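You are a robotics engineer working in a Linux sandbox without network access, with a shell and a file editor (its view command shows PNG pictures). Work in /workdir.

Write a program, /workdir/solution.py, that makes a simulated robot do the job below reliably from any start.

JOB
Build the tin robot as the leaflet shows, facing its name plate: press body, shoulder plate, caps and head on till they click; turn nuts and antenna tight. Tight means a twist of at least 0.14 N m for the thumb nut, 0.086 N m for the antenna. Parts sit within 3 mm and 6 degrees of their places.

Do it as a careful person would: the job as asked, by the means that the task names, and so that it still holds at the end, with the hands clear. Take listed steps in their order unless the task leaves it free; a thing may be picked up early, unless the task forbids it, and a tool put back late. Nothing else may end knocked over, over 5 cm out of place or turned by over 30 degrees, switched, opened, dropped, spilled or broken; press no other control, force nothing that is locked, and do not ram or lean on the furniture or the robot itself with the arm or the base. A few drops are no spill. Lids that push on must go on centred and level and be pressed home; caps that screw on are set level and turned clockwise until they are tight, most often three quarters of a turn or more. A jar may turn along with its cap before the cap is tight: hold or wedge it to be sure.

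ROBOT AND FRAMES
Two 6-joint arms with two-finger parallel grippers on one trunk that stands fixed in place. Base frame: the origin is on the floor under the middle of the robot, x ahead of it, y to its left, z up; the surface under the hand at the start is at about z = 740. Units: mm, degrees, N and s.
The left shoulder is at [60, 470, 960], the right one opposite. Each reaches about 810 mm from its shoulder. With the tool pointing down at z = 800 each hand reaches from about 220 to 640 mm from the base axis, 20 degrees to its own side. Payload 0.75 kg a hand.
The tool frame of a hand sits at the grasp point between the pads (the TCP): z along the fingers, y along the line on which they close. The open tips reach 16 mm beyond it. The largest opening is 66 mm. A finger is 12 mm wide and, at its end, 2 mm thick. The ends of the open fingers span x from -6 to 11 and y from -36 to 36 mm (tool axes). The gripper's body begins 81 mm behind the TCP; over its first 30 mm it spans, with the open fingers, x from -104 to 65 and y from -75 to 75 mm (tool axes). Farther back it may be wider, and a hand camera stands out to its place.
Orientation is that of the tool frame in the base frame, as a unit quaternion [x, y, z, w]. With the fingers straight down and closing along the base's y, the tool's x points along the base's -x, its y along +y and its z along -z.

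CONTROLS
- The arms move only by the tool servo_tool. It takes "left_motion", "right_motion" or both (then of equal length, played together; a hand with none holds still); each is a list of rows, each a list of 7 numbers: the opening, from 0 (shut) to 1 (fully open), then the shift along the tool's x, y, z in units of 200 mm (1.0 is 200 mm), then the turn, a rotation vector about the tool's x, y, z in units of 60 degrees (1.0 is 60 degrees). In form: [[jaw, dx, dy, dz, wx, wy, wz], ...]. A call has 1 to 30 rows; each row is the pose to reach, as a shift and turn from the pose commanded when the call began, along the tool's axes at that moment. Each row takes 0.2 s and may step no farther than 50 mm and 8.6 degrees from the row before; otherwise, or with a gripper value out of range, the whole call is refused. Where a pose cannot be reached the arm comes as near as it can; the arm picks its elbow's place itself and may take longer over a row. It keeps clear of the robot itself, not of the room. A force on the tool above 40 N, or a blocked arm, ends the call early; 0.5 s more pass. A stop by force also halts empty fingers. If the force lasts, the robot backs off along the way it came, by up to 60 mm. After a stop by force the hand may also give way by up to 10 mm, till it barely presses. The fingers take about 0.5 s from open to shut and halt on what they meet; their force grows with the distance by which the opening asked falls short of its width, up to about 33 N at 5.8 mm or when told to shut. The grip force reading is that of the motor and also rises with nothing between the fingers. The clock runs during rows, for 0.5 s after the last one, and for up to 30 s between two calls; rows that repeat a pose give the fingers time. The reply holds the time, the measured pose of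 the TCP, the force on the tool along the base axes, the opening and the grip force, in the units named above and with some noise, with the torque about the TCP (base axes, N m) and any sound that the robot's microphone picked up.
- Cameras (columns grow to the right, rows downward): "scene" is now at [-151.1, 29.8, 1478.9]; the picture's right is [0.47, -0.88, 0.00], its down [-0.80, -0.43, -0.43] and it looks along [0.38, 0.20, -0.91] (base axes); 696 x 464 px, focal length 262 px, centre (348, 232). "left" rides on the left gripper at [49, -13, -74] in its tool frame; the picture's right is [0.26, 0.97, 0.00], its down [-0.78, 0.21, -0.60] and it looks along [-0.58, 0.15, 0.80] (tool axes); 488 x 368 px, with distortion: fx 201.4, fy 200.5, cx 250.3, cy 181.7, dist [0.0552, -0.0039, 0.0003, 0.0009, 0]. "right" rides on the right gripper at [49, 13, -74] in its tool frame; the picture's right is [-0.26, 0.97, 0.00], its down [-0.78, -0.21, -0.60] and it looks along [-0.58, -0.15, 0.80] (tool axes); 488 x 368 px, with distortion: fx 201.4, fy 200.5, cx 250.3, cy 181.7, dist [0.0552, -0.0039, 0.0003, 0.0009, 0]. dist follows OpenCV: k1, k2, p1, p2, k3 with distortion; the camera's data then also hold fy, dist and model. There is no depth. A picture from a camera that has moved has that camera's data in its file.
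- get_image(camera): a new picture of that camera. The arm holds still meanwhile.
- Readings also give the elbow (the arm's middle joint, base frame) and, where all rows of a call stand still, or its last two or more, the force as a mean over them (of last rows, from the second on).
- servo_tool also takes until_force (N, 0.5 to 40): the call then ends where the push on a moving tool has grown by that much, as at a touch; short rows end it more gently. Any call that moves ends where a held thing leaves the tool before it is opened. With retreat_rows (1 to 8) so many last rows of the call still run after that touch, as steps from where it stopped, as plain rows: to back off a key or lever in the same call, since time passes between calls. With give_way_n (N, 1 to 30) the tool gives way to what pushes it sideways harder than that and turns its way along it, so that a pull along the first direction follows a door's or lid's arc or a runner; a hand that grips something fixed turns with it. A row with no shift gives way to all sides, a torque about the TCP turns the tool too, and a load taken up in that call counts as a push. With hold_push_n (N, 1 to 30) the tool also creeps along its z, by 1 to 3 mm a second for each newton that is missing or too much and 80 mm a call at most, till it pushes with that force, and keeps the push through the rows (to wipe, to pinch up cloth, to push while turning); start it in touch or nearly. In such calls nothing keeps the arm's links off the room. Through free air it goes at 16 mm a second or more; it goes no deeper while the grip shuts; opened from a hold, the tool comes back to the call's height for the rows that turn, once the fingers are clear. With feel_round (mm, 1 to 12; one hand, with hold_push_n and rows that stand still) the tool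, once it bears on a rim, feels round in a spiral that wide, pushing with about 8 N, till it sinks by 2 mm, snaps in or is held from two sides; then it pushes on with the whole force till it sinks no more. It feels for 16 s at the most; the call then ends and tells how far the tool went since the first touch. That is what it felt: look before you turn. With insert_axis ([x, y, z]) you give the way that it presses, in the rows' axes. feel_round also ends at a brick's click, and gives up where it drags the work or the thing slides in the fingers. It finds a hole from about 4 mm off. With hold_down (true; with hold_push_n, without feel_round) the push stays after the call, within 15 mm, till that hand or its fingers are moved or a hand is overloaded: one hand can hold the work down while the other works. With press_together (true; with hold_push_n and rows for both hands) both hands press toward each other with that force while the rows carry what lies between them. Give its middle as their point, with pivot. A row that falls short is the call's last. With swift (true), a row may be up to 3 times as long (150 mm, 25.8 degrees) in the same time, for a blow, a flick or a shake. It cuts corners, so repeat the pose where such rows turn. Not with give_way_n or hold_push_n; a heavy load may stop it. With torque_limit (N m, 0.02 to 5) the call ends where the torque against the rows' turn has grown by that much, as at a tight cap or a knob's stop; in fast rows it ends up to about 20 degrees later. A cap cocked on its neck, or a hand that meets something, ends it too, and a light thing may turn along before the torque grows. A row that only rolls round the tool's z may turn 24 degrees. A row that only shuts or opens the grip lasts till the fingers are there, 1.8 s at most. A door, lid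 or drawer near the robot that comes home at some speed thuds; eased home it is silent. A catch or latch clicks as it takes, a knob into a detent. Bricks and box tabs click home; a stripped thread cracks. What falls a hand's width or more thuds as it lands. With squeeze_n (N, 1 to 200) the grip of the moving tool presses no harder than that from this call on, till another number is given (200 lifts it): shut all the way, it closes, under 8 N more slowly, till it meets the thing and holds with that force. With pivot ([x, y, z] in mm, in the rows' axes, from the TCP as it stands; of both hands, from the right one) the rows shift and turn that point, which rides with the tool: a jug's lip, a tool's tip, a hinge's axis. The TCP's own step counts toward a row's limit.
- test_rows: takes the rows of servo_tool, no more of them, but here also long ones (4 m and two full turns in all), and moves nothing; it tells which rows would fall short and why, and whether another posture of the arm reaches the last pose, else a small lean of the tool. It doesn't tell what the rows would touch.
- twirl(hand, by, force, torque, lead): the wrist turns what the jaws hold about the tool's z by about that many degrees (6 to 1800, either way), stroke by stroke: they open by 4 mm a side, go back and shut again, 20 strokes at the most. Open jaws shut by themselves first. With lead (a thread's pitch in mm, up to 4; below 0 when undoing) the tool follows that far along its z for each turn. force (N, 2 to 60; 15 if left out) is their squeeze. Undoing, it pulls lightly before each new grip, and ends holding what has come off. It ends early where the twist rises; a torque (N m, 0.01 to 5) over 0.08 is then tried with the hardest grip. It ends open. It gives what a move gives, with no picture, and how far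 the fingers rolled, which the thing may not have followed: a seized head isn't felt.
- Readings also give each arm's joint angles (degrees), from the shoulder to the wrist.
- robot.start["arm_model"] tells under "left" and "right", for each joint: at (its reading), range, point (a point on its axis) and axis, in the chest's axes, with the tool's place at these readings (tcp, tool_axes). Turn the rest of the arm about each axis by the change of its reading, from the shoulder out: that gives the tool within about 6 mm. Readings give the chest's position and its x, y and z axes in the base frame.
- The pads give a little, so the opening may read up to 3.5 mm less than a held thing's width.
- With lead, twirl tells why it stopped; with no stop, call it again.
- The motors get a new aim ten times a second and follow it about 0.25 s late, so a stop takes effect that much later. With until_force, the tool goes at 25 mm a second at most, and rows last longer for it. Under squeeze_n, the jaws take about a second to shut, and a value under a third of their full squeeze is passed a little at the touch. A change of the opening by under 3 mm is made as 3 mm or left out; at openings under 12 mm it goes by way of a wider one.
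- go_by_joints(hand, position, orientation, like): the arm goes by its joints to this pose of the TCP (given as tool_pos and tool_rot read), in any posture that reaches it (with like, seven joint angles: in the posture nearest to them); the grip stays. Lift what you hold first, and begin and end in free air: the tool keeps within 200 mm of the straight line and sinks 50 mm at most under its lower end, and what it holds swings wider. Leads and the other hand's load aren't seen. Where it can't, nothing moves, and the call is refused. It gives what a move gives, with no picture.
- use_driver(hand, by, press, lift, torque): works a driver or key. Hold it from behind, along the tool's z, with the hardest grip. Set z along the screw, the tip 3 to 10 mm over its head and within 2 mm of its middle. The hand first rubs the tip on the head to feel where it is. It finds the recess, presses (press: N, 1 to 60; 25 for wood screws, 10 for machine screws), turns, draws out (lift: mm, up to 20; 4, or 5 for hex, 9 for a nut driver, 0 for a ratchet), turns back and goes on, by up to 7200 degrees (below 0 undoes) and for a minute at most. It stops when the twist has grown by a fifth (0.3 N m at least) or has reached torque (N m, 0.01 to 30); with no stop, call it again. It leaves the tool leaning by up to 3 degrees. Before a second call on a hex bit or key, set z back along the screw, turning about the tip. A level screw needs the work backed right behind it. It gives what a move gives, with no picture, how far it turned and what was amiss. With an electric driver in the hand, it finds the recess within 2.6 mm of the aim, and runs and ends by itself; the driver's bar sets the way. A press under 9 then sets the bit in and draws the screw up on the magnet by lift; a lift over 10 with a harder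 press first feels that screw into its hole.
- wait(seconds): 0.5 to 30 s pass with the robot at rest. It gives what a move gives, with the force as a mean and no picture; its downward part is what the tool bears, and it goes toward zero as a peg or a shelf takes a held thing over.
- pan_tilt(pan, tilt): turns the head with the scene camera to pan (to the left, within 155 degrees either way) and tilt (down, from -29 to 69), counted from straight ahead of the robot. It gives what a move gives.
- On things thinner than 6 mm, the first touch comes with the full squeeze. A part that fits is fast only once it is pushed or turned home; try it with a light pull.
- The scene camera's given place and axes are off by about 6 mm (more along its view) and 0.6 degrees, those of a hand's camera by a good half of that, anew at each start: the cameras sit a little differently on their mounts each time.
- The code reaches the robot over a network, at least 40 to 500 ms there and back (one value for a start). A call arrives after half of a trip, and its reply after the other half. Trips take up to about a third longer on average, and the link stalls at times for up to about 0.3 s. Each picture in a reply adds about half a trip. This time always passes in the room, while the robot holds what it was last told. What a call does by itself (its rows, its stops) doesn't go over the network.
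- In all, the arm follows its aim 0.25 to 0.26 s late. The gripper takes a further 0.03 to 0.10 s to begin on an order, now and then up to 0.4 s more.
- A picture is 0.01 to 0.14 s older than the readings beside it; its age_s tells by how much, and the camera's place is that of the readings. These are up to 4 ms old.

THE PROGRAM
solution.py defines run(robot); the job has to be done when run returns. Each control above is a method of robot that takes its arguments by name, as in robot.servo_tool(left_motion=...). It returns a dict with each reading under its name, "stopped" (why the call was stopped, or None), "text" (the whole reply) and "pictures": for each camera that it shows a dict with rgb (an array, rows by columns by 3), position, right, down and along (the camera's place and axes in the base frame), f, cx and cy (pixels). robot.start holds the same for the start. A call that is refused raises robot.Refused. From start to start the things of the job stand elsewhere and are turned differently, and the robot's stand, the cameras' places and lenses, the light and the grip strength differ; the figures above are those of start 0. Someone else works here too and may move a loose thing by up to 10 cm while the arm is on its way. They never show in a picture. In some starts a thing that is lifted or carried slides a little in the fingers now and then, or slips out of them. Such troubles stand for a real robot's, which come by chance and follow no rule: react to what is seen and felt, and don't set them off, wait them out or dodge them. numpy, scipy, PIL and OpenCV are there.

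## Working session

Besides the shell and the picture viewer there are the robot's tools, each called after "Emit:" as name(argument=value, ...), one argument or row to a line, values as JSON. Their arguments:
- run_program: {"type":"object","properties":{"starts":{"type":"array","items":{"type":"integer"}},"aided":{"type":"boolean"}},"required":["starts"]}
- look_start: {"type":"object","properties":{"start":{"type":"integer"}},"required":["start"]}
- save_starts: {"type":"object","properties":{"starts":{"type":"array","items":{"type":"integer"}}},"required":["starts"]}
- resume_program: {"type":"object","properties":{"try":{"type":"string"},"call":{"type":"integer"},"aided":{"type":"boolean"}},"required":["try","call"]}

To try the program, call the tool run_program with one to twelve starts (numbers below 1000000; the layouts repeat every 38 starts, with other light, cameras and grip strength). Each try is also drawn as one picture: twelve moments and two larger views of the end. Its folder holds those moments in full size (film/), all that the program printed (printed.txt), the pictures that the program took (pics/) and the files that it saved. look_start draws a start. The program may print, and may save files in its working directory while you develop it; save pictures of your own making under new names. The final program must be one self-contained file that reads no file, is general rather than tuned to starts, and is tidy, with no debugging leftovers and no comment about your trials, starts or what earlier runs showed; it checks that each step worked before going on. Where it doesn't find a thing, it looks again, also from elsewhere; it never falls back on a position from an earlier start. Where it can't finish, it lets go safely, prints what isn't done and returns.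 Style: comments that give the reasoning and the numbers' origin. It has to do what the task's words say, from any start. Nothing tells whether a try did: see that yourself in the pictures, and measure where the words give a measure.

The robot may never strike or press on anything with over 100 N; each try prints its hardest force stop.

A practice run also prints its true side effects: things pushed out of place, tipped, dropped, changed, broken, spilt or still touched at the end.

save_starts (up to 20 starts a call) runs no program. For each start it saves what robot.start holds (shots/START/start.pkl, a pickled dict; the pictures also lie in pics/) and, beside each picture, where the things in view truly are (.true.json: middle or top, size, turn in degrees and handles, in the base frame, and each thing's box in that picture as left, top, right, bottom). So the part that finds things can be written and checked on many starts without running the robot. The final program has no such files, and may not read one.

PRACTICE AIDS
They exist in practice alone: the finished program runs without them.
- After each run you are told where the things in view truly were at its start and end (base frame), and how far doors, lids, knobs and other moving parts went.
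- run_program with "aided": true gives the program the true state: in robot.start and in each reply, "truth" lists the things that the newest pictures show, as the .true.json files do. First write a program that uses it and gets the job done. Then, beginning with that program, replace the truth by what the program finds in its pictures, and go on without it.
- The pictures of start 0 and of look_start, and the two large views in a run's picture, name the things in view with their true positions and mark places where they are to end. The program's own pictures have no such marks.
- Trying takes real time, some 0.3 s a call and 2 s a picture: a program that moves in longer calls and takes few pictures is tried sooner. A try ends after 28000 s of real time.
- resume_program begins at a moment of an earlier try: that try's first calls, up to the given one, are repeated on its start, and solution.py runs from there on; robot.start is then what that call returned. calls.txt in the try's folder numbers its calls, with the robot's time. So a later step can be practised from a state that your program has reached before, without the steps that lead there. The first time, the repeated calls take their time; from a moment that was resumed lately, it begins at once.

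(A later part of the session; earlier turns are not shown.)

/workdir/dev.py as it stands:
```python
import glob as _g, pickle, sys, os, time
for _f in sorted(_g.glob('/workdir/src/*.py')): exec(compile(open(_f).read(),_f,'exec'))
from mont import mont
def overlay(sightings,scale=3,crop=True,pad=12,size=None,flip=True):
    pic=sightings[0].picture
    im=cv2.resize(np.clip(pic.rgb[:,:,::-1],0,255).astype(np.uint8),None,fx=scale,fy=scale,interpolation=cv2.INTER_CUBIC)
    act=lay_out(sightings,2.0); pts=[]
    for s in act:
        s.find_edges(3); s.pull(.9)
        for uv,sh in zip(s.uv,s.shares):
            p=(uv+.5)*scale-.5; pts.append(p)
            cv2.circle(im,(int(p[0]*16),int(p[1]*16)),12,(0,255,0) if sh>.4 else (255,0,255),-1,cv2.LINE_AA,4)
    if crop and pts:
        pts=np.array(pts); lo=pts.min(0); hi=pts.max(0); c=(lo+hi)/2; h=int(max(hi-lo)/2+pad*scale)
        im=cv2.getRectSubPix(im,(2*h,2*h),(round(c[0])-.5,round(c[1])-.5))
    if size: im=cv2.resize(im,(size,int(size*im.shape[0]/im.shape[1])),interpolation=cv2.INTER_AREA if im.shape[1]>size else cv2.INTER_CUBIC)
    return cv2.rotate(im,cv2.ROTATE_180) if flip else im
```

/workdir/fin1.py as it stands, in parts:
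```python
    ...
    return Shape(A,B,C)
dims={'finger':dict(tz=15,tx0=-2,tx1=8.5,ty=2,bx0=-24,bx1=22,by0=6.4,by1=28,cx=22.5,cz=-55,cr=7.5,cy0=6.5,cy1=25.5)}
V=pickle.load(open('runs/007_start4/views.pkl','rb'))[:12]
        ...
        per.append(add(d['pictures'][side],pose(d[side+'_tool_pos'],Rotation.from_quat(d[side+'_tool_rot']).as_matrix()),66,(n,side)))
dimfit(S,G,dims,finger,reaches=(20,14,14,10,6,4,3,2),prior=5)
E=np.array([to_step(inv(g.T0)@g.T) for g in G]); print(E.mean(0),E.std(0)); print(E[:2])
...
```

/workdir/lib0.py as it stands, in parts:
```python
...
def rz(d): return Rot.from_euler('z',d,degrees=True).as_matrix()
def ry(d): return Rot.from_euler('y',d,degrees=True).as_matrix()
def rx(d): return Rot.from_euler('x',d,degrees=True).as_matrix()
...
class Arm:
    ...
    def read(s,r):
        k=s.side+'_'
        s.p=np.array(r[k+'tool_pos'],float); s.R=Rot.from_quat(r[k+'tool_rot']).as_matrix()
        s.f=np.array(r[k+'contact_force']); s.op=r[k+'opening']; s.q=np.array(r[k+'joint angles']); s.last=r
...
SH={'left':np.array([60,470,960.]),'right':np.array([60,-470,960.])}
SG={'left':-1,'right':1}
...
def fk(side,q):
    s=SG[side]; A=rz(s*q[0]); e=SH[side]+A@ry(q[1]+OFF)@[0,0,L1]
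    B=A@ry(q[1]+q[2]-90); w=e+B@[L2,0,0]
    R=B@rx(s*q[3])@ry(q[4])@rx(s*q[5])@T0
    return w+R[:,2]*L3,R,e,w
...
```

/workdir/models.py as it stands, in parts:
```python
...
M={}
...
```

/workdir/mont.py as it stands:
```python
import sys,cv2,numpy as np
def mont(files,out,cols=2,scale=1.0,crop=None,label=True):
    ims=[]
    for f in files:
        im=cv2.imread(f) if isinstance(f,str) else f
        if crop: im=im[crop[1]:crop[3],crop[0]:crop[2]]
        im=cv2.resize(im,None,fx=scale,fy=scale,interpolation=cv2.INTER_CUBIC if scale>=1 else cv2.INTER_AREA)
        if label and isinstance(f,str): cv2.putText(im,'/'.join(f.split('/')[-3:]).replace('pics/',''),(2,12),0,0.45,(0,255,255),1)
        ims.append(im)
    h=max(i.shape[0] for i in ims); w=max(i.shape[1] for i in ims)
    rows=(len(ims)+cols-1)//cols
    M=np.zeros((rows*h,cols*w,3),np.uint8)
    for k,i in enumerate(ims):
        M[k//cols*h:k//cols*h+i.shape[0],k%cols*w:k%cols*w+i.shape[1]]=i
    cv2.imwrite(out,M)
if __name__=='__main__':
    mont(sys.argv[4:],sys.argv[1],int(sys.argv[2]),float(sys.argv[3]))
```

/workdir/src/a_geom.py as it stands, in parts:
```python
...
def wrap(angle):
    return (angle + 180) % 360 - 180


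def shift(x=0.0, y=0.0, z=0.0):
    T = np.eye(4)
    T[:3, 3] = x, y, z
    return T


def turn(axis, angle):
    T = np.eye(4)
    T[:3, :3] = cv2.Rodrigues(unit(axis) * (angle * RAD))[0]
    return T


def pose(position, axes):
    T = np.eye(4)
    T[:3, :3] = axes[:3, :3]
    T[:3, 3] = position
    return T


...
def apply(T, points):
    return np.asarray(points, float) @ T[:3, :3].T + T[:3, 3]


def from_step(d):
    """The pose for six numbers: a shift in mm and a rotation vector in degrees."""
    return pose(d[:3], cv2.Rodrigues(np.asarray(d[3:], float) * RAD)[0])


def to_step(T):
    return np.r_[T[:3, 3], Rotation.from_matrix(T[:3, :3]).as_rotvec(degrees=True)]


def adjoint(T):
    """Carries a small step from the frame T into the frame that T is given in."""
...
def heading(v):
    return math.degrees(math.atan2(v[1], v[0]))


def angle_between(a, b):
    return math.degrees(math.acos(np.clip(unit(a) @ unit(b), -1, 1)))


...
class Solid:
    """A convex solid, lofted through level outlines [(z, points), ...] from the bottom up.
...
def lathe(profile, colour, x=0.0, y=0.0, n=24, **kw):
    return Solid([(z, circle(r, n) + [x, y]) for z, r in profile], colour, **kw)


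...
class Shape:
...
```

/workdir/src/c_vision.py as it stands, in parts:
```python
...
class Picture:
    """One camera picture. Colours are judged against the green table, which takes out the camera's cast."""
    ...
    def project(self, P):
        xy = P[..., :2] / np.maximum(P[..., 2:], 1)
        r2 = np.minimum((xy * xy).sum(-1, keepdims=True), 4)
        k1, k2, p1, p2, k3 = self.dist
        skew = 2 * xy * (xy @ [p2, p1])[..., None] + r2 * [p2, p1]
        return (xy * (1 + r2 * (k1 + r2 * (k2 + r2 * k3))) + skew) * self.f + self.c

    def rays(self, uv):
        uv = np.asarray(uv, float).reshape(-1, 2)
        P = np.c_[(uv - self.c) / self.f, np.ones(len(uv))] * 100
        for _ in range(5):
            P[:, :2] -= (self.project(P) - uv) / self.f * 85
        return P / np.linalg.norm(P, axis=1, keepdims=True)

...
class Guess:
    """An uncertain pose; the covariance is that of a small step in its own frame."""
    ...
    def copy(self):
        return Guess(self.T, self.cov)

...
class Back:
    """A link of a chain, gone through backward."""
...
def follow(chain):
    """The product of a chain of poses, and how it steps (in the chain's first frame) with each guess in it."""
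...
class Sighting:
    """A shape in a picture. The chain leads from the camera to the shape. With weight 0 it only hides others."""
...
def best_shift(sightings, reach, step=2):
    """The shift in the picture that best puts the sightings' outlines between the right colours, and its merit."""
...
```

View /workdir/v/a.png

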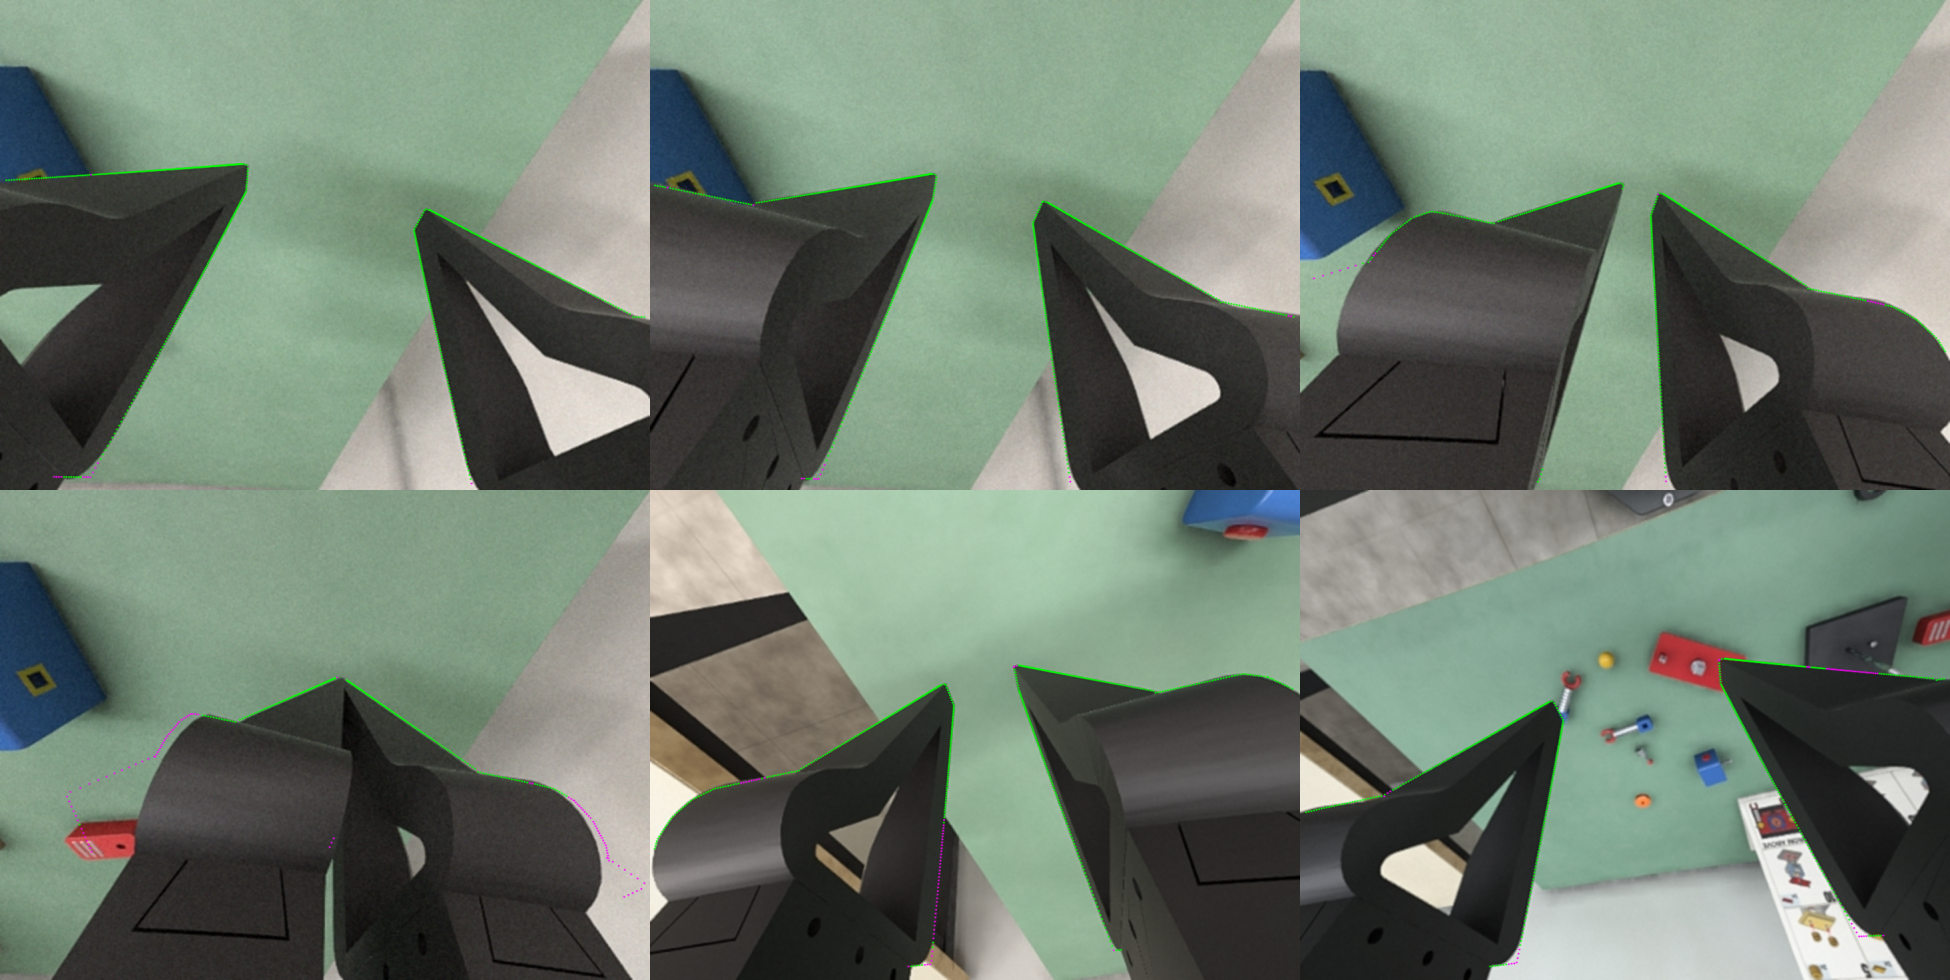

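```bash
cd /workdir; sed -i "s/dict(tz=15,tx0=-2,tx1=8.5,ty=2,bx0=-24,bx1=22,by0=6.4,by1=28,cx=22.5,cz=-55,cr=7.5,cy0=6.5,cy1=25.5)/dict(tz=16.2,tx0=-1.3,tx1=8.6,ty=1.8,bx0=-26,bx1=23,by0=6.8,by1=31,cx=18,cz=-49.5,cr=9.5,cy0=12,cy1=25.8)/; s/reaches=(20,14,14,10,6,4,3,2),prior=5)/reaches=(20,14,14,10,6,4,3,2),prior=5,fixed=[('finger','tz')])/" fin1.py; python3 fin1.py | tail -7
cat >> models.py <<'E'
def finger(side):
    at=np.diag([1,side,1,1.])
    def r(x0,x1,y0,y1): return np.array([[x1,y1],[x0,y1],[x0,y0],[x1,y0]])
    d=dict(tz=16.2,tx0=-1.3,tx1=8.6,ty=1.8,bx0=-26,bx1=23,by0=6.8,by1=31,cx=18,cz=-49.5,cr=9.5,cy0=12,cy1=25.8)
    A=Solid([(-55,r(d['bx0'],d['bx1'],d['by0'],d['by1'])),(d['tz'],r(d['tx0'],d['tx1'],0,d['ty']))],FINGER,at,crease=0)
    B=lathe([(d['cy0'],d['cr']),(d['cy1'],d['cr'])],FINGER,at=at@shift(d['cx'],0,d['cz'])@turn(X,-90),n=20,crease=0)
    C=Solid([(-85,r(d['bx0']+3,24,d['by0']+.5,d['cy1'])),(-55,r(d['bx0']+3,24,d['by0']+.5,d['cy1']))],FINGER,at,crease=0,outline=0)
    return Shape(A,B,C)
FING={s:finger(s) for s in (-1,1)}
E
cat > ba1.py <<'E'
from dimfit import *
import json
V=pickle.load(open('runs/006_start4/views.pkl','rb'))
dims={k:dict(v[1]) for k,v in M.items()}
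SH_={k:M[k][0](**dims[k]) for k in M}
NAME={'robot stand':'stand','robot foot':'foot','robot leg':'leg','hip plate':'hip','spring motor':'motor','chest panel':'panel','winding key':'key','robot arm':'arm','neck ring':'ring','crown disc':'crown','thumb nut':'nut','robot body':'body'}
def truth_pose(t):
    n=NAME[t['name']]; T=shift(*t['centre'])@turn(Z,t['yaw'])@turn(X,t['tilt'])@shift(*-SH_[n].centre)
    if n not in('panel','key'): T[2,3]+=740-apply(T,SH_[n].vertices)[:,2].min()+(0.1 if n!='body' else 0)
    return n,T
parts=[truth_pose(t) for t in json.load(open('shots/4/pics/000_scene.true.json'))['things']]
parts=[p for p in parts if not (p[0]=='nut' and p[1][0,3]<420)]
if __name__=='__main__':
  mounts={}
  for side in ('left','right'):
    v=[v for v in V if v['side']==side][2]; pic=Picture(v['pic']); g=Guess(inv(pose(v['p'],v['R']))@pic.read,[2.5,2.5,3.5,.3,.3,.3])
    fit([Sighting(pic,FING[s],[Back(g),shift(0,s*33,0)]) for s in (-1,1)],[g],(14,8,4,2)); mounts[side]=g.T
  out=[];ims=[]
  for i,v in enumerate(V):
    pic=Picture(v['pic']); tool=pose(v['p'],v['R']); m=mounts[v['side']]
    g=Guess(tool,[8,8,8,4,4,4])
    F=[Sighting(pic,FING[s],[Back(m),shift(0,s*33,0)],0) for s in (-1,1)]
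    S=[Sighting(pic,SH_[n],[Back(m),Back(g),T]) for n,T in parts if np.linalg.norm(T[:3,3]-pic.read[:3,3])<450]
    sh,merit=best_shift(S+F,30)
    g.T=g.T@m@turn(Y,-sh[0]/201/RAD*.9)@turn(X,sh[1]/201/RAD*.9)@inv(m)
    fit(S+F,[g],(14,10,8,5,3))
    sup=sum(s.support*s.seen for s in S)/(sum(s.seen for s in S)+1e-6)
    out.append(dict(tool=g.T,cov=g.cov,sup=sup))
    e=g.T@inv(tool)
    print(i,v['name'],sh,'%.2f %.2f %d'%(merit,sup,sum(s.seen for s in S)),(g.T[:3,3]-tool[:3,3]).round(1),to_step(inv(tool)@g.T)[3:].round(1),np.delete(v['q'],2).round(0)) if i%3==0 else 0
    if i in (3,9,27,45,50,80): ims.append(overlay(S+F,2,False,size=650))
  pickle.dump((mounts,out),open('ba1.pkl','wb')); mont(ims,'v/a.png',3)
E
time python3 ba1.py
```

```text
finger tz=16.20(0.00) tx0=-1.68(0.26) tx1=8.74(0.26) ty=1.84(0.09) bx0=-28.27(0.26) bx1=22.90(0.26) by0=7.46(0.04) by1=32.27(0.12) cx=17.07(0.34) cz=-48.29(0.08) cr=9.68(0.19) cy0=9.76(0.37) cy1=26.58(0.09)
[ 0.6  -0.68  0.97  0.21 -0.03 -0.01] [2.45 1.8  3.74 0.23 0.38 0.26]
[[-1.04 -0.78  1.32  0.39  0.54  0.03]
 [ 0.79  1.49 -0.75  0.67 -0.68  0.12]]
nominal [0.53 0.53 0.15 0.07 0.07 0.05]
true [2.56 2.28 2.75 0.22 0.23 0.26] [ 48.29 -13.36 -72.98 -31.2  -23.61  72.33]
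[(201, 488), (201, 488), (201, 488), (201, 488), (201, 488), (201, 488), (201, 488), (201, 488), (201, 488), (201, 488), (201, 488), (201, 488)]
0 body [ 4 -2] 0.73 0.76 127 [-0.9 -2.2 -1.1] [ 2.1 -1.2  1. ] [  -6.   20.  109.    0.   51. -141.]
3 body [0 6] 0.82 0.79 261 [ 0.3 -1.6 -2.4] [-0.7  1.9  1.4] [ -4.  -1. 148. -10.   3.  11.]
6 foot [6 0] 0.49 0.73 373 [ 0.9  1.1 -0.5] [ 2.2 -1.5  1.1] [  24.   33.   89.    0.   59. -142.]
9 foot [0 6] 0.28 0.67 349 [ 1.1 -0.2 -4.1] [-0.1  1.7  1.4] [ 27.   9. 136.  -9.   5.  11.]
12 nut [ 8 -2] 0.53 0.70 401 [-0.1  2.5  0.8] [ 1.6 -0.9  1. ] [  25.   23.  109.    0.   48. -141.]
15 nut [0 8] 0.31 0.69 529 [ 1.2 -2.1 -4.4] [-0.3  1.6  1.3] [ 27.   1. 147. -11.   2.  12.]
18 motor [6 2] 0.65 0.74 242 [4.5 2.3 2.4] [ 2.7 -3.6  1.7] [  33.   12.  128.   -0.   41. -141.]
21 motor [-2  6] 0.44 0.68 329 [ 1.3  1.7 -2.3] [0.  2.  1.4] [ 36.  -2. 160.   3.  -8.  -3.]
24 hip [10  0] 0.69 0.72 268 [ 3.7  6.1 -0.7] [ 0.2 -2.5  1. ] [  50.   34.   89.   -0.   57. -141.]
27 hip [4 6] 0.39 0.65 418 [-0.1  2.  -1.9] [0.8 2.2 2.1] [ 52.  13. 134.  -7.   3.   8.]
30 leg [10  4] 0.41 0.67 598 [ 2.6  2.2 -0.8] [ 2.5 -2.   0.6] [  35.   39.   76.    0.   66. -141.]
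33 leg [-2  8] 0.42 0.66 605 [ 2.1  1.3 -2.8] [0.5 1.8 1.3] [ 37.  13. 127.  -2.  11.   4.]
36 panel [ 4 -2] 0.35 0.69 345 [-1.2 -0.4 -0.9] [ 2.2 -1.2  0.6] [   6.   58.   43.    0.   80. -141.]
39 panel [-2 -6] 0.33 0.61 384 [-1.1  0.1  1.8] [-1.1 -0.8  1.2] [ 16.  46.  67. -21.  62.  79.]
42 key [8 2] 0.38 0.68 453 [-1.2 -2.6 -2.8] [1.8 1.1 1. ] [  5.  50.  60.  20.  65. -76.]
45 key [-8  6] 0.23 0.56 253 [ 9.3 -3.1 -2.7] [-0.9 11.4 -0.7] [14. 47. 64. -0. 60.  1.]
48 stand [6 6] 0.50 0.65 577 [ 0.5  1.5 -2.1] [2.2 0.9 0.8] [ 32.  40.  67.  20.  69. -80.]
51 stand [-4  4] 0.39 0.66 526 [ 1.8  0.9 -1.2] [-1.1  2.5  1.1] [47. 36. 74. -0. 61.  1.]
54 crown [-2 10] 0.31 0.56 276 [ 1.5  0.2 -4.5] [0.2 1.8 1.6] [29. 38. 86. -2. 28.  2.]
57 crown [-2 -8] 0.24 0.69 443 [4.7 3.3 0.6] [-1.6  0.1  1.1] [ 42.  41.  81. -39.  38.  71.]
60 stand [14  6] 0.25 0.64 568 [ 2.1 -8.8 -1.4] [-0.7  1.1  5.9] [53. 28. 93. -1. 31.  3.]
63 stand [8 2] 0.29 0.64 401 [-3.1 -8.3  3.8] [ 0.4 -2.1  6. ] [ 37.  29.  93.  39.  40. -71.]
66 shoulder [10 -2] 0.28 0.78 101 [ 1.  -6.5 -0.1] [3.8 0.3 3.8] [ 57.  42.  75.   0.  64. 140.]
69 shoulder [22  6] 0.19 0.62 344 [ 4.9 -7.9  1.5] [0.6 2.3 6.3] [ 58.  22. 120.  -2.  10.   2.]
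72 ring [ 0 -6] 0.44 0.69 138 [ 1.9 -5.   1.7] [4.7 0.1 4.9] [ 41.  37.  88.  -0.  55. 140.]
75 ring [22  0] 0.42 0.70 152 [  4.8 -10.4  -0.3] [0.8 1.2 5.8] [ 41.  22. 125.  -5.   4.   5.]
78 arm [ -2 -10] 0.32 0.64 234 [-0.5 -3.5  1.8] [ 2.1 -0.9  4.8] [ 34.  32.  97.   0.  51. 139.]
81 arm [18  2] 0.56 0.76 80 [  0.9 -13.8   4.2] [-1.7  3.2  5.4] [ 34.  18. 131.  -6.   1.   6.]
84 head [0. 0.] 0.00 0.00 0 [-0. -0.  0.] [0. 0. 0.] [ 13.  15. 121.  -0.  45. 140.]
87 head [ 24 -16] 0.40 0.23 47 [  2.6 -12.    5.5] [ 6.1 -1.8  5.4] [ 13.  -7. 157. -15.   1.  16.]
90 cap [0 6] 0.23 0.40 173 [1.8 5.5 4.1] [-1.1  6.5  0.2] [ 45.  56.  53. -20.  66.  76.]
93 cap [ 2 -6] 0.49 0.80 64 [ 0.6 -2.9  4.1] [1.1 1.9 5.1] [37. 52. 59. -0. 61. -0.]
96 antenna [ 26 -22] 0.48 0.17 20 [  4.9 -12.    3.2] [ 6.6 -3.5  3.1] [34. 43. 80. -1. 27.  1.]
99 antenna [ -4 -18] 0.30 0.56 82 [  4.4 -17.1  11.2] [-0.3 -1.1  3.8] [ 24.  45.  80.  40.  34. -68.]
real	0m20.717s
user	0m31.255s
sys	0m0.189s
```

View /workdir/v/a.png

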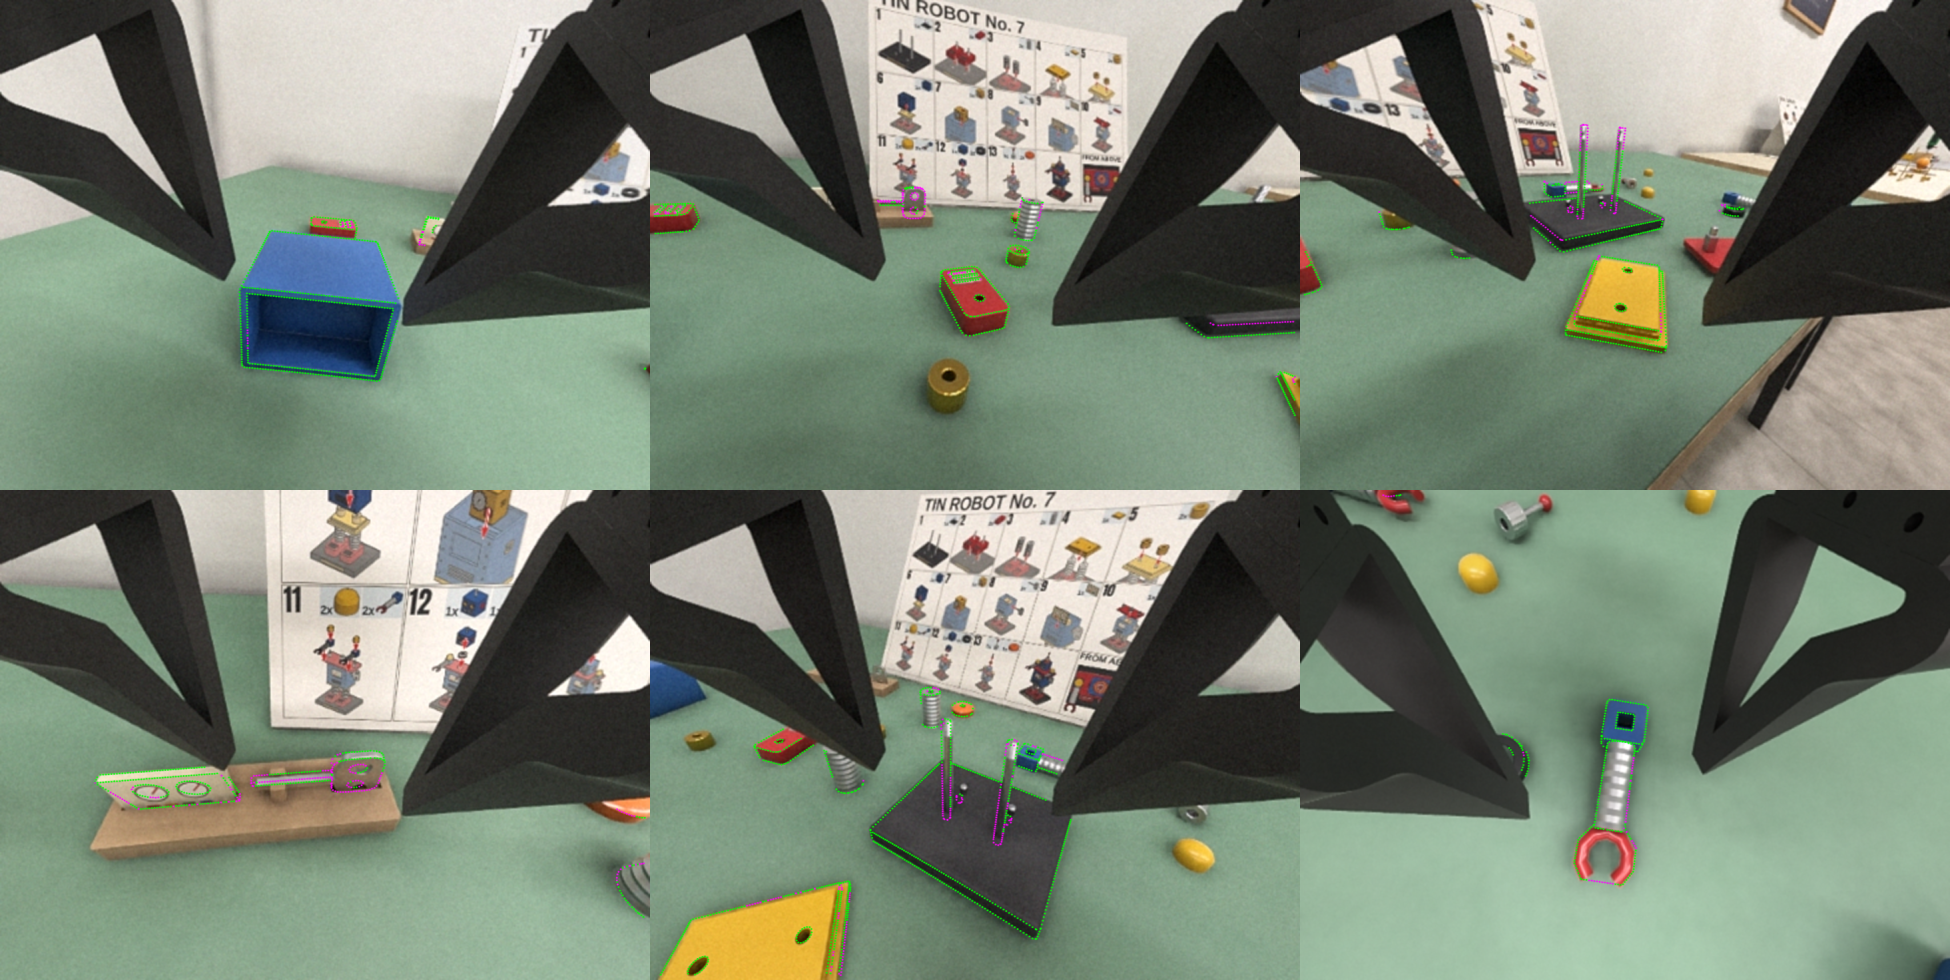

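```bash
cd /workdir; cat > kin1.py <<'E'
from dev import *
import lib0
np.set_printoptions(linewidth=200,suppress=True,precision=2)
V=pickle.load(open('runs/006_start4/views.pkl','rb'))
mounts,out=pickle.load(open(sys.argv[1],'rb'))
def axes(side,q):
    s=lib0.SG[side]; S=lib0.SH[side]; p,R,e,w=lib0.fk(side,q); A=lib0.rz(s*q[0]); B=A@lib0.ry(q[1]+q[2]-90); C=B@lib0.rx(s*q[3])
    ax=[s*Z,A[:,1],A[:,1],s*B[:,0],C[:,1],s*R[:,2]]; pt=[S,S,e,w,w,w]
    J=np.array([np.r_[np.cross(a,p-o)*RAD,a] for a,o in zip(ax,pt)]).T
    masses=[(0.8,(S+e)/2,1),(0.6,(e+w)/2,2),(0.3,w+R[:,2]*50,4),(0.5,w+R[:,2]*110-R[:,0]*10,5)]
    tau=np.array([sum(a@np.cross(c-o,[0,0,-9.81*m])/1000 for m,c,k in masses if k>=j) for j,(a,o) in enumerate(zip(ax,pt))])
    return J,tau,R
def ana(side,terms,verbose=False):
    rows=[]
    for i,(v,o) in enumerate(zip(V,out)):
        if v['side']!=side or o['sup']<.6: continue
        q=np.delete(v['q'],2); J,tau,R=axes(side,q); tool=pose(v['p'],v['R'])
        B=np.zeros((6,6)); B[:3,:3]=B[3:,3:]=R.T
        e=to_step(inv(tool)@o['tool']); Jt=B@J
        cols=[];
        if 'off' in terms: cols.append(Jt)
        if 'sag' in terms: cols.append(Jt*tau)
        if 'lash' in terms: cols.append(Jt*np.tanh(tau/.03))
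        if 'gain' in terms: cols.append(Jt*q/100)
        if 'sin' in terms: cols+= [Jt*np.sin(q*RAD),Jt*np.cos(q*RAD)]
        if 'tool' in terms: cols.append(np.eye(6))
        if 'base' in terms: cols.append(adjoint(inv(tool)@shift(*lib0.SH[side])))
        cov=o['cov']+np.diag([.5,.5,.5,.15,.15,.15])**2
        rows.append((i,np.hstack(cols),e,np.linalg.cholesky(np.linalg.inv(cov)).T,q,J,B,tau))
    w=np.ones(len(rows))
    for it in range(10):
        A=np.vstack([r[3]@r[1]*k for r,k in zip(rows,w)]); b=np.concatenate([r[3]@r[2]*k for r,k in zip(rows,w)])
        x=np.linalg.solve(A.T@A+np.eye(A.shape[1])/5**2,A.T@b)
        chi=np.array([np.linalg.norm(r[3]@(r[2]-r[1]@x)) for r in rows]); w=1/np.sqrt(1+(chi/4)**2)
    res=np.array([r[2]-r[1]@x for r in rows])
    print(side,terms,len(rows),'chi med %.2f'%np.median(chi),'mad',1.48*np.median(np.abs(res),0))
    if verbose: print(x.reshape(-1,6))
    return rows,res
for side in ('left','right'):
    for t in (['off'],['tool'],['off','tool'],['off','tool','base'],['off','tool','sag'],['off','tool','lash'],['off','tool','gain'],['off','tool','sin'],['off','tool','sag','lash'],['off','tool','base','sag','lash'],['off','tool','base','sag','lash','sin']): ana(side,t,len(t)==4 and 'lash' in t)
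E
python3 kin1.py ba1.pkl
```

```text
left ['off'] 50 chi med 5.88 mad [2.01 1.76 1.   0.53 0.47 0.21]
left ['tool'] 50 chi med 14.10 mad [2.57 2.87 1.97 2.16 2.04 0.31]
left ['off', 'tool'] 50 chi med 5.35 mad [1.99 1.53 1.19 0.48 0.46 0.22]
left ['off', 'tool', 'base'] 50 chi med 3.23 mad [0.88 0.99 0.76 0.35 0.36 0.19]
left ['off', 'tool', 'sag'] 50 chi med 5.20 mad [1.58 1.67 1.16 0.44 0.46 0.19]
left ['off', 'tool', 'lash'] 50 chi med 5.34 mad [1.99 1.62 1.16 0.5  0.48 0.18]
left ['off', 'tool', 'gain'] 50 chi med 3.87 mad [1.05 1.18 1.04 0.45 0.42 0.37]
left ['off', 'tool', 'sin'] 50 chi med 4.09 mad [1.17 1.21 1.05 0.48 0.4  0.33]
left ['off', 'tool', 'sag', 'lash'] 50 chi med 5.24 mad [1.54 1.86 1.14 0.45 0.45 0.17]
[[ 0.08  0.57 -0.52 -0.94  2.43 -0.21]
 [ 0.   -0.01 -0.22 -0.58  0.3   0.14]
 [ 0.    0.57 -0.52  0.1  -0.05  4.7 ]
 [-0.76  0.11 -1.13  0.2   0.06  0.21]]
left ['off', 'tool', 'base', 'sag', 'lash'] 50 chi med 3.11 mad [0.87 0.95 0.76 0.34 0.34 0.17]
left ['off', 'tool', 'base', 'sag', 'lash', 'sin'] 50 chi med 2.93 mad [0.69 0.93 0.61 0.36 0.28 0.14]
right ['off'] 30 chi med 6.19 mad [1.59 2.09 2.16 1.17 1.22 0.54]
right ['tool'] 30 chi med 18.08 mad [4.25 7.95 3.17 2.   3.07 1.23]
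right ['off', 'tool'] 30 chi med 5.04 mad [1.35 1.95 1.42 1.06 1.13 0.5 ]
right ['off', 'tool', 'base'] 30 chi med 4.51 mad [1.61 1.85 1.71 1.06 1.1  0.4 ]
right ['off', 'tool', 'sag'] 30 chi med 5.10 mad [1.61 2.02 1.29 1.04 1.16 0.38]
right ['off', 'tool', 'lash'] 30 chi med 5.18 mad [1.7  1.8  1.49 1.03 1.07 0.41]
right ['off', 'tool', 'gain'] 30 chi med 4.84 mad [1.76 2.12 1.49 1.02 1.14 0.38]
right ['off', 'tool', 'sin'] 30 chi med 4.87 mad [1.5  2.04 1.9  1.02 1.05 0.55]
right ['off', 'tool', 'sag', 'lash'] 30 chi med 5.04 mad [1.69 1.92 1.38 0.99 1.11 0.38]
[[-1.65  0.31 -0.44  3.35  1.36  0.57]
 [ 0.   -0.    0.12 -0.9   0.01 -0.01]
 [ 0.    0.31 -0.44  0.   -0.16 -0.4 ]
 [-0.35 -0.4  -4.17 -0.18  0.34  0.57]]
right ['off', 'tool', 'base', 'sag', 'lash'] 30 chi med 4.55 mad [1.51 1.82 1.74 1.08 1.06 0.38]
right ['off', 'tool', 'base', 'sag', 'lash', 'sin'] 30 chi med 4.36 mad [1.79 1.77 1.82 1.02 1.04 0.44]
```

```bash
cd /workdir; cat > src/d_kin.py <<'E'


# ---------------------------------------------------------------------------
# The arm's geometry, and how its true pose differs from its readings.
# ---------------------------------------------------------------------------

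class Linkage:
    """Forward and inverse kinematics of one arm, with the lengths taken from robot.start['arm_model']."""

    def __init__(self, start, side):
        model = start['arm_model'][side]
        joints = [0, 1, 3, 4, 5, 6]     # The third entry is a joint that this arm doesn't have.
        points, at = np.array(model['point'])[joints], np.array(model['at'])[joints]
        self.limits = np.array(model['range'], float)[joints]
        self.sign = np.sign(model['axis'][0][2])
        self.shoulder = points[1] + [0, 0, round(start['chest position'][2], -1)]
        self.upper, self.fore, self.hand = np.linalg.norm(
            [points[2] - points[1], points[4] - points[2], model['tcp'] - points[4]], axis=1)
        upper = points[2] - points[1]
        self.kink = math.degrees(math.atan2(upper[:2] @ turn(Z, self.sign * at[0])[:2, 0], upper[2])) - at[1]

    def frames(self, q):
        """The tool's pose, and the axes of the six joints with a point on each."""
        waist = turn(Z, self.sign * q[0])
        elbow = self.shoulder + (waist @ turn(Y, q[1] + self.kink))[:3, 2] * self.upper
        forearm = waist @ turn(Y, q[1] + q[2] - 90) @ turn(X, self.sign * q[3])
        wrist = elbow + forearm[:3, 0] * self.fore
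        axes = forearm @ turn(Y, q[4] + 90) @ turn(Z, self.sign * q[5])
        return (pose(wrist + axes[:3, 2] * self.hand, axes),
                np.array([self.sign * Z, waist[:3, 1], waist[:3, 1], self.sign * forearm[:3, 0], forearm[:3, 1],
                          self.sign * axes[:3, 2]]),
                np.array([self.shoulder, self.shoulder, elbow, wrist, wrist, wrist]))

    def tool(self, q):
        return self.frames(q)[0]

    def slopes(self, q):
        """The tool's pose, and its step along its own axes for one degree of each joint."""
        T, axes, points = self.frames(q)
        R = T[:3, :3]
        return T, np.r_[R.T @ np.cross(axes, T[:3, 3] - points).T * RAD, R.T @ axes.T]

    def solve(self, T, margin=0.0):
        """The joint angles that reach the pose with the elbow up, at least `margin` from their ends."""
        wrist = T[:3, 3] - T[:3, 2] * self.hand - self.shoulder
        span = np.linalg.norm(wrist)
        if not 60 < span < self.upper + self.fore - 1:
            return []
        lift = math.acos((self.upper ** 2 + span ** 2 - self.fore ** 2) / (2 * self.upper * span)) / RAD
        bend = math.acos((self.upper ** 2 + self.fore ** 2 - span ** 2) / (2 * self.upper * self.fore)) / RAD
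        waist = heading(wrist)
        shoulder, elbow = angle_between(wrist, Z) - lift - self.kink, 180 - bend + self.kink
        M = (turn(Z, waist) @ turn(Y, shoulder + elbow - 90))[:3, :3].T @ T[:3, :3]
        pitch = angle_between(M[:, 2], X)
        first, last = heading([-M[2, 2], M[1, 2]]), heading([M[0, 0] * -1, M[0, 1]])
        found = []
        for flip in (0, 180):
            q = wrap(np.array([self.sign * waist, shoulder, elbow, self.sign * (first + flip),
                               -pitch if flip else pitch, self.sign * (last + flip)]))
            if (q > self.limits[:, 0] + margin).all() and (q < self.limits[:, 1] - margin).all():
                found.append(q)
        return sorted(found, key=lambda q: abs(q[3]))


class Calibration:
    """What the joints' readings lack, and how the arm's foot and the hand are off: a guess of 18 numbers."""

    def __init__(self, linkage):
        self.linkage = linkage
        self.values = np.zeros(18)
        self.cov = np.diag(np.square([1, 1, 1, 3, 3, 3] + [3, 3, 3, 0.5, 0.5, 0.5] + [1, 1, 1, 0.4, 0.4, 0.4]))

    def move(self, step):
        self.values = self.values + step

    def state(self):
        return self.values.copy()

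    def away_from(self, state):
        return self.values - state

    def tool(self, q):
        """The true pose of the tool at these readings, and how it steps with the 18 numbers."""
        T, by_joint = self.linkage.slopes(q + self.values[:6])
        foot = shift(*self.linkage.shoulder)
        T = foot @ from_step(self.values[6:12]) @ inv(foot) @ T @ from_step(self.values[12:])
        return T, np.c_[by_joint, adjoint(inv(T) @ foot), np.eye(6)]


class Posture:
    """The link from the base to the true tool at one set of readings."""

    def __init__(self, calibration, q):
        self.owner, self.q, self.known = calibration, q, (None, None)

    def link(self):
        if self.known[0] is not self.owner.values:
            self.known = self.owner.values, self.owner.tool(self.q)
        return self.known[1]
E
cat > ba2.py <<'E'
from ba1 import *
start=pickle.load(open('shots/4/start.pkl','rb'))
LK={s:Linkage(start,s) for s in ('left','right')}
def exact_q(lk,tool,q):
    for _ in range(3):
        T,J=lk.slopes(q); W=np.array([10,10,10,10,10,10.]); q=q+np.linalg.solve((J.T*W**2)@J+np.eye(6)*100,(J.T*W**2)@to_step(inv(T)@tool))
    return q
if __name__=='__main__':
  for v in V[::12]:
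    lk=LK[v['side']]; q=np.delete(v['q'],2); tool=pose(v['p'],v['R']); print(to_step(inv(tool)@lk.tool(q)),[s-q for s in lk.solve(tool)][:1],exact_q(lk,tool,q)-q)
  mounts,out=pickle.load(open('ba1.pkl','rb'))
  CAL={s:Calibration(LK[s]) for s in LK}
  CAL['left'].values[:6]=[0,.3,-.3,-.9,2.2,-1]; CAL['right'].values[:6]=[-1.6,.3,-.4,3.3,1.4,3]
  pics=[Picture(v['pic']) for v in V]
  post=[Posture(CAL[v['side']],exact_q(LK[v['side']],pose(v['p'],v['R']),np.delete(v['q'],2))) for v in V]
  def views(ids,items):
    S=[]
    for i in ids:
        m=mounts[V[i]['side']]
        S+=[Sighting(pics[i],FING[s],[Back(m),shift(0,s*33,0)],0) for s in (-1,1)]
        S+=[Sighting(pics[i],SH_[n],[Back(m),Back(post[i]),T]) for n,T in items if np.linalg.norm(follow([T])[0][:3,3]-pics[i].read[:3,3])<330]
    return S
  fit(views(range(0,84,2),parts),list(CAL.values()),(10,6,4))
  for c in CAL.values(): print(c.values)
  extra=[]; ims=[]
  rest={'shoulder':np.eye(4),'cap':np.eye(4),'head':shift(0,19,20)@turn(X,90),'antenna':shift(0,15,8.3)@turn(X,95)}
  for n,xy,ids in (('shoulder',(335,-46),range(66,72)),('head',(386,-399),range(84,90)),('cap',(547,-107),range(90,96)),('antenna',(600,-111),range(96,102))):
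    best=None
    for yaw in range(0,360,20):
        T=shift(*xy,740)@turn(Z,yaw); i=ids[2 if n!='antenna' else 1]
        S=views([i],[(n,T@rest[n])]); sh,merit=best_shift(S,40,3)
        if best is None or merit>best[0]: best=(merit,T,sh,S[-1])
    merit,T,sh,s=best; C=T@rest[n]@inv(s.T); c=apply(s.T,SH_[n].centre); z=apply(C,c)
    r=C[:3,:3]@s.picture.rays(s.picture.project(c)+sh)[0]; T[:3,3]+=C[:3,3]+r*(z[2]-C[2,3])/r[2]-z
    g=Guess(T,[5,5,.5,.3,.3,10]); S=views(ids,[(n,np.eye(4))])
    for s in S:
        if s.weight: s.chain=s.chain[:2]+[g,rest[n]]
    fit(S,[g],(12,8,5,3)); extra.append((n,g.T@rest[n])); print(n,merit,g.T[:3,3],heading(g.T[:3,0]))
    for k in (0,2,3): ims.append(overlay(S[3*k:3*k+3],4,size=480))
  mont(ims,'v/a.png',4)
  pickle.dump((extra,{s:CAL[s].values for s in CAL}),open('ba2.pkl','wb'))
E
time python3 ba2.py
```

```text
[ 0.08  0.   -0.21  0.04  0.06 -0.07] [array([-0.03,  0.03,  0.01,  0.08, -0.01, -0.15])] [-0.    0.03  0.01  0.03 -0.01 -0.08]
[-0.25  0.26  0.19 -0.04  0.1   0.18] [array([-0.07,  0.03, -0.11,  0.04,  0.18,  0.09])] [-0.07  0.01 -0.06  0.05  0.11  0.07]
[-0.2  -0.09 -0.11 -0.    0.    0.07] [array([-0.01,  0.05, -0.06, -0.  ,  0.02,  0.06])] [-0.01  0.04 -0.05  0.01 -0.    0.05]
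[-0.07  0.25  0.43  0.03  0.05  0.1 ] [array([-0.04, -0.03, -0.02,  0.06,  0.07,  0.05])] [-0.04 -0.05  0.01  0.05  0.05  0.05]
[ 0.3  -0.07  0.12  0.03  0.04  0.03] [array([ 0.01, -0.01, -0.02,  0.03, -0.01,  0.04])] [ 0.01 -0.01 -0.02  0.03 -0.01  0.03]
[ 0.26  0.18  0.09  0.03  0.11 -0.06] [array([-0.03, -0.03,  0.05,  0.08, -0.13, -0.03])] [-0.03 -0.02  0.01  0.03 -0.07  0.01]
[ 0.37 -0.09  0.22 -0.01  0.05 -0.03] [array([-0.03, -0.04,  0.02, -0.03,  0.06,  0.02])] [-0.03 -0.04  0.03 -0.03  0.05  0.01]
[ 0.32  0.15  0.06  0.02  0.16 -0.15] [array([ 0.05, -0.  , -0.01, -0.17,  0.12,  0.32])] [ 0.   -0.01  0.01 -0.04  0.09  0.15]
[-0.26 -0.34 -0.45  0.01  0.01 -0.09] [array([ 0.04,  0.05,  0.02, -0.02, -0.08,  0.14])] [ 0.03  0.06 -0.    0.04 -0.05  0.07]
[-0.73  0.31 -0.31 -1.01  2.01 -0.16  5.57 -0.92  1.27 -0.01  0.03 -1.06 -0.2   0.09  0.4   0.07 -0.18 -0.01]
[-1.07 -0.23  0.12  3.37  1.21  1.66  9.07 -1.9  10.07 -0.56  1.23  0.09 -0.22 -0.11  0.08  0.04 -0.15 -0.02]
shoulder 0.43385225534439087 [326.98 -37.31 740.  ] 59.99999999993999
head 0.5180119872093201 [ 368.73 -383.92  740.  ] 59.99999999993999
cap 0.9810192584991455 [ 534.25 -106.42  740.  ] -80.00000000028007
antenna 0.6238325834274292 [ 588.6  -108.63  740.  ] 59.99999999993999
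real	0m5.360s
user	0m6.806s
sys	0m0.539s
```

View /workdir/v/a.png

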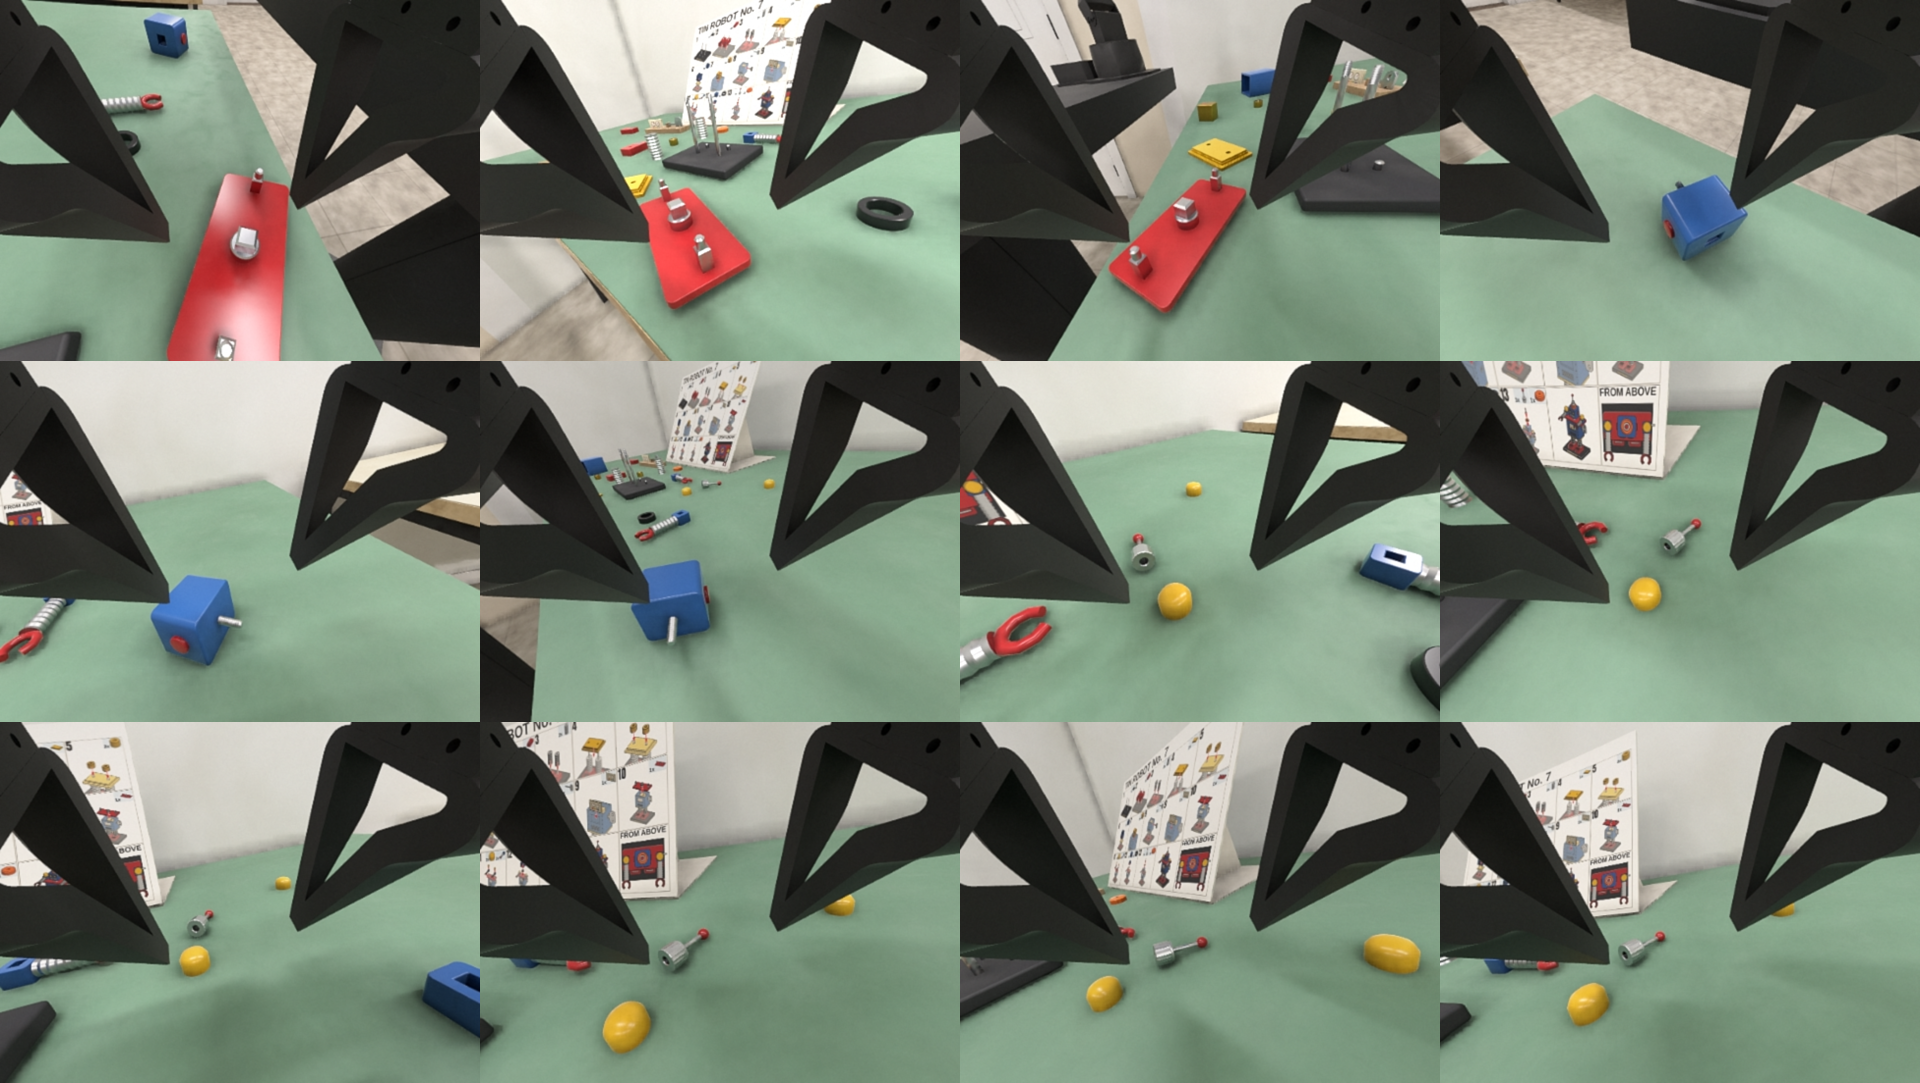

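```bash
cd /workdir; sed -i 's/S=views(ids,\[(n,np.eye(4))\])/S=views(ids,[(n,T)])/' ba2.py; sed -i 's/\[1, 1, 1, 3, 3, 3\] + \[3, 3, 3, 0.5, 0.5, 0.5\]/[1, 1, 1, 3, 3, 3] + [8, 8, 8, 0.5, 0.5, 0.5]/' src/d_kin.py; python3 ba2.py | tail -6
```

```text
[-0.7   0.31 -0.31 -1.01  2.01 -0.16  5.58 -0.93  1.3  -0.01  0.03 -1.04 -0.2   0.08  0.41  0.07 -0.18 -0.01]
[-1.07 -0.3   0.17  3.37  1.18  1.67  9.49 -1.92 10.51 -0.61  1.3   0.12 -0.2  -0.1   0.22  0.07 -0.19 -0.02]
shoulder 0.4237147271633148 [327.99 -37.71 741.65] -115.07523048094436
head 0.5174893140792847 [ 364.06 -385.81  745.27] 60.075068328205894
cap 0.9764115810394287 [ 533.68 -101.13  737.26] -72.83615872135933
antenna 0.599921703338623 [ 590.41 -108.2   737.37] 65.44556908920805
```

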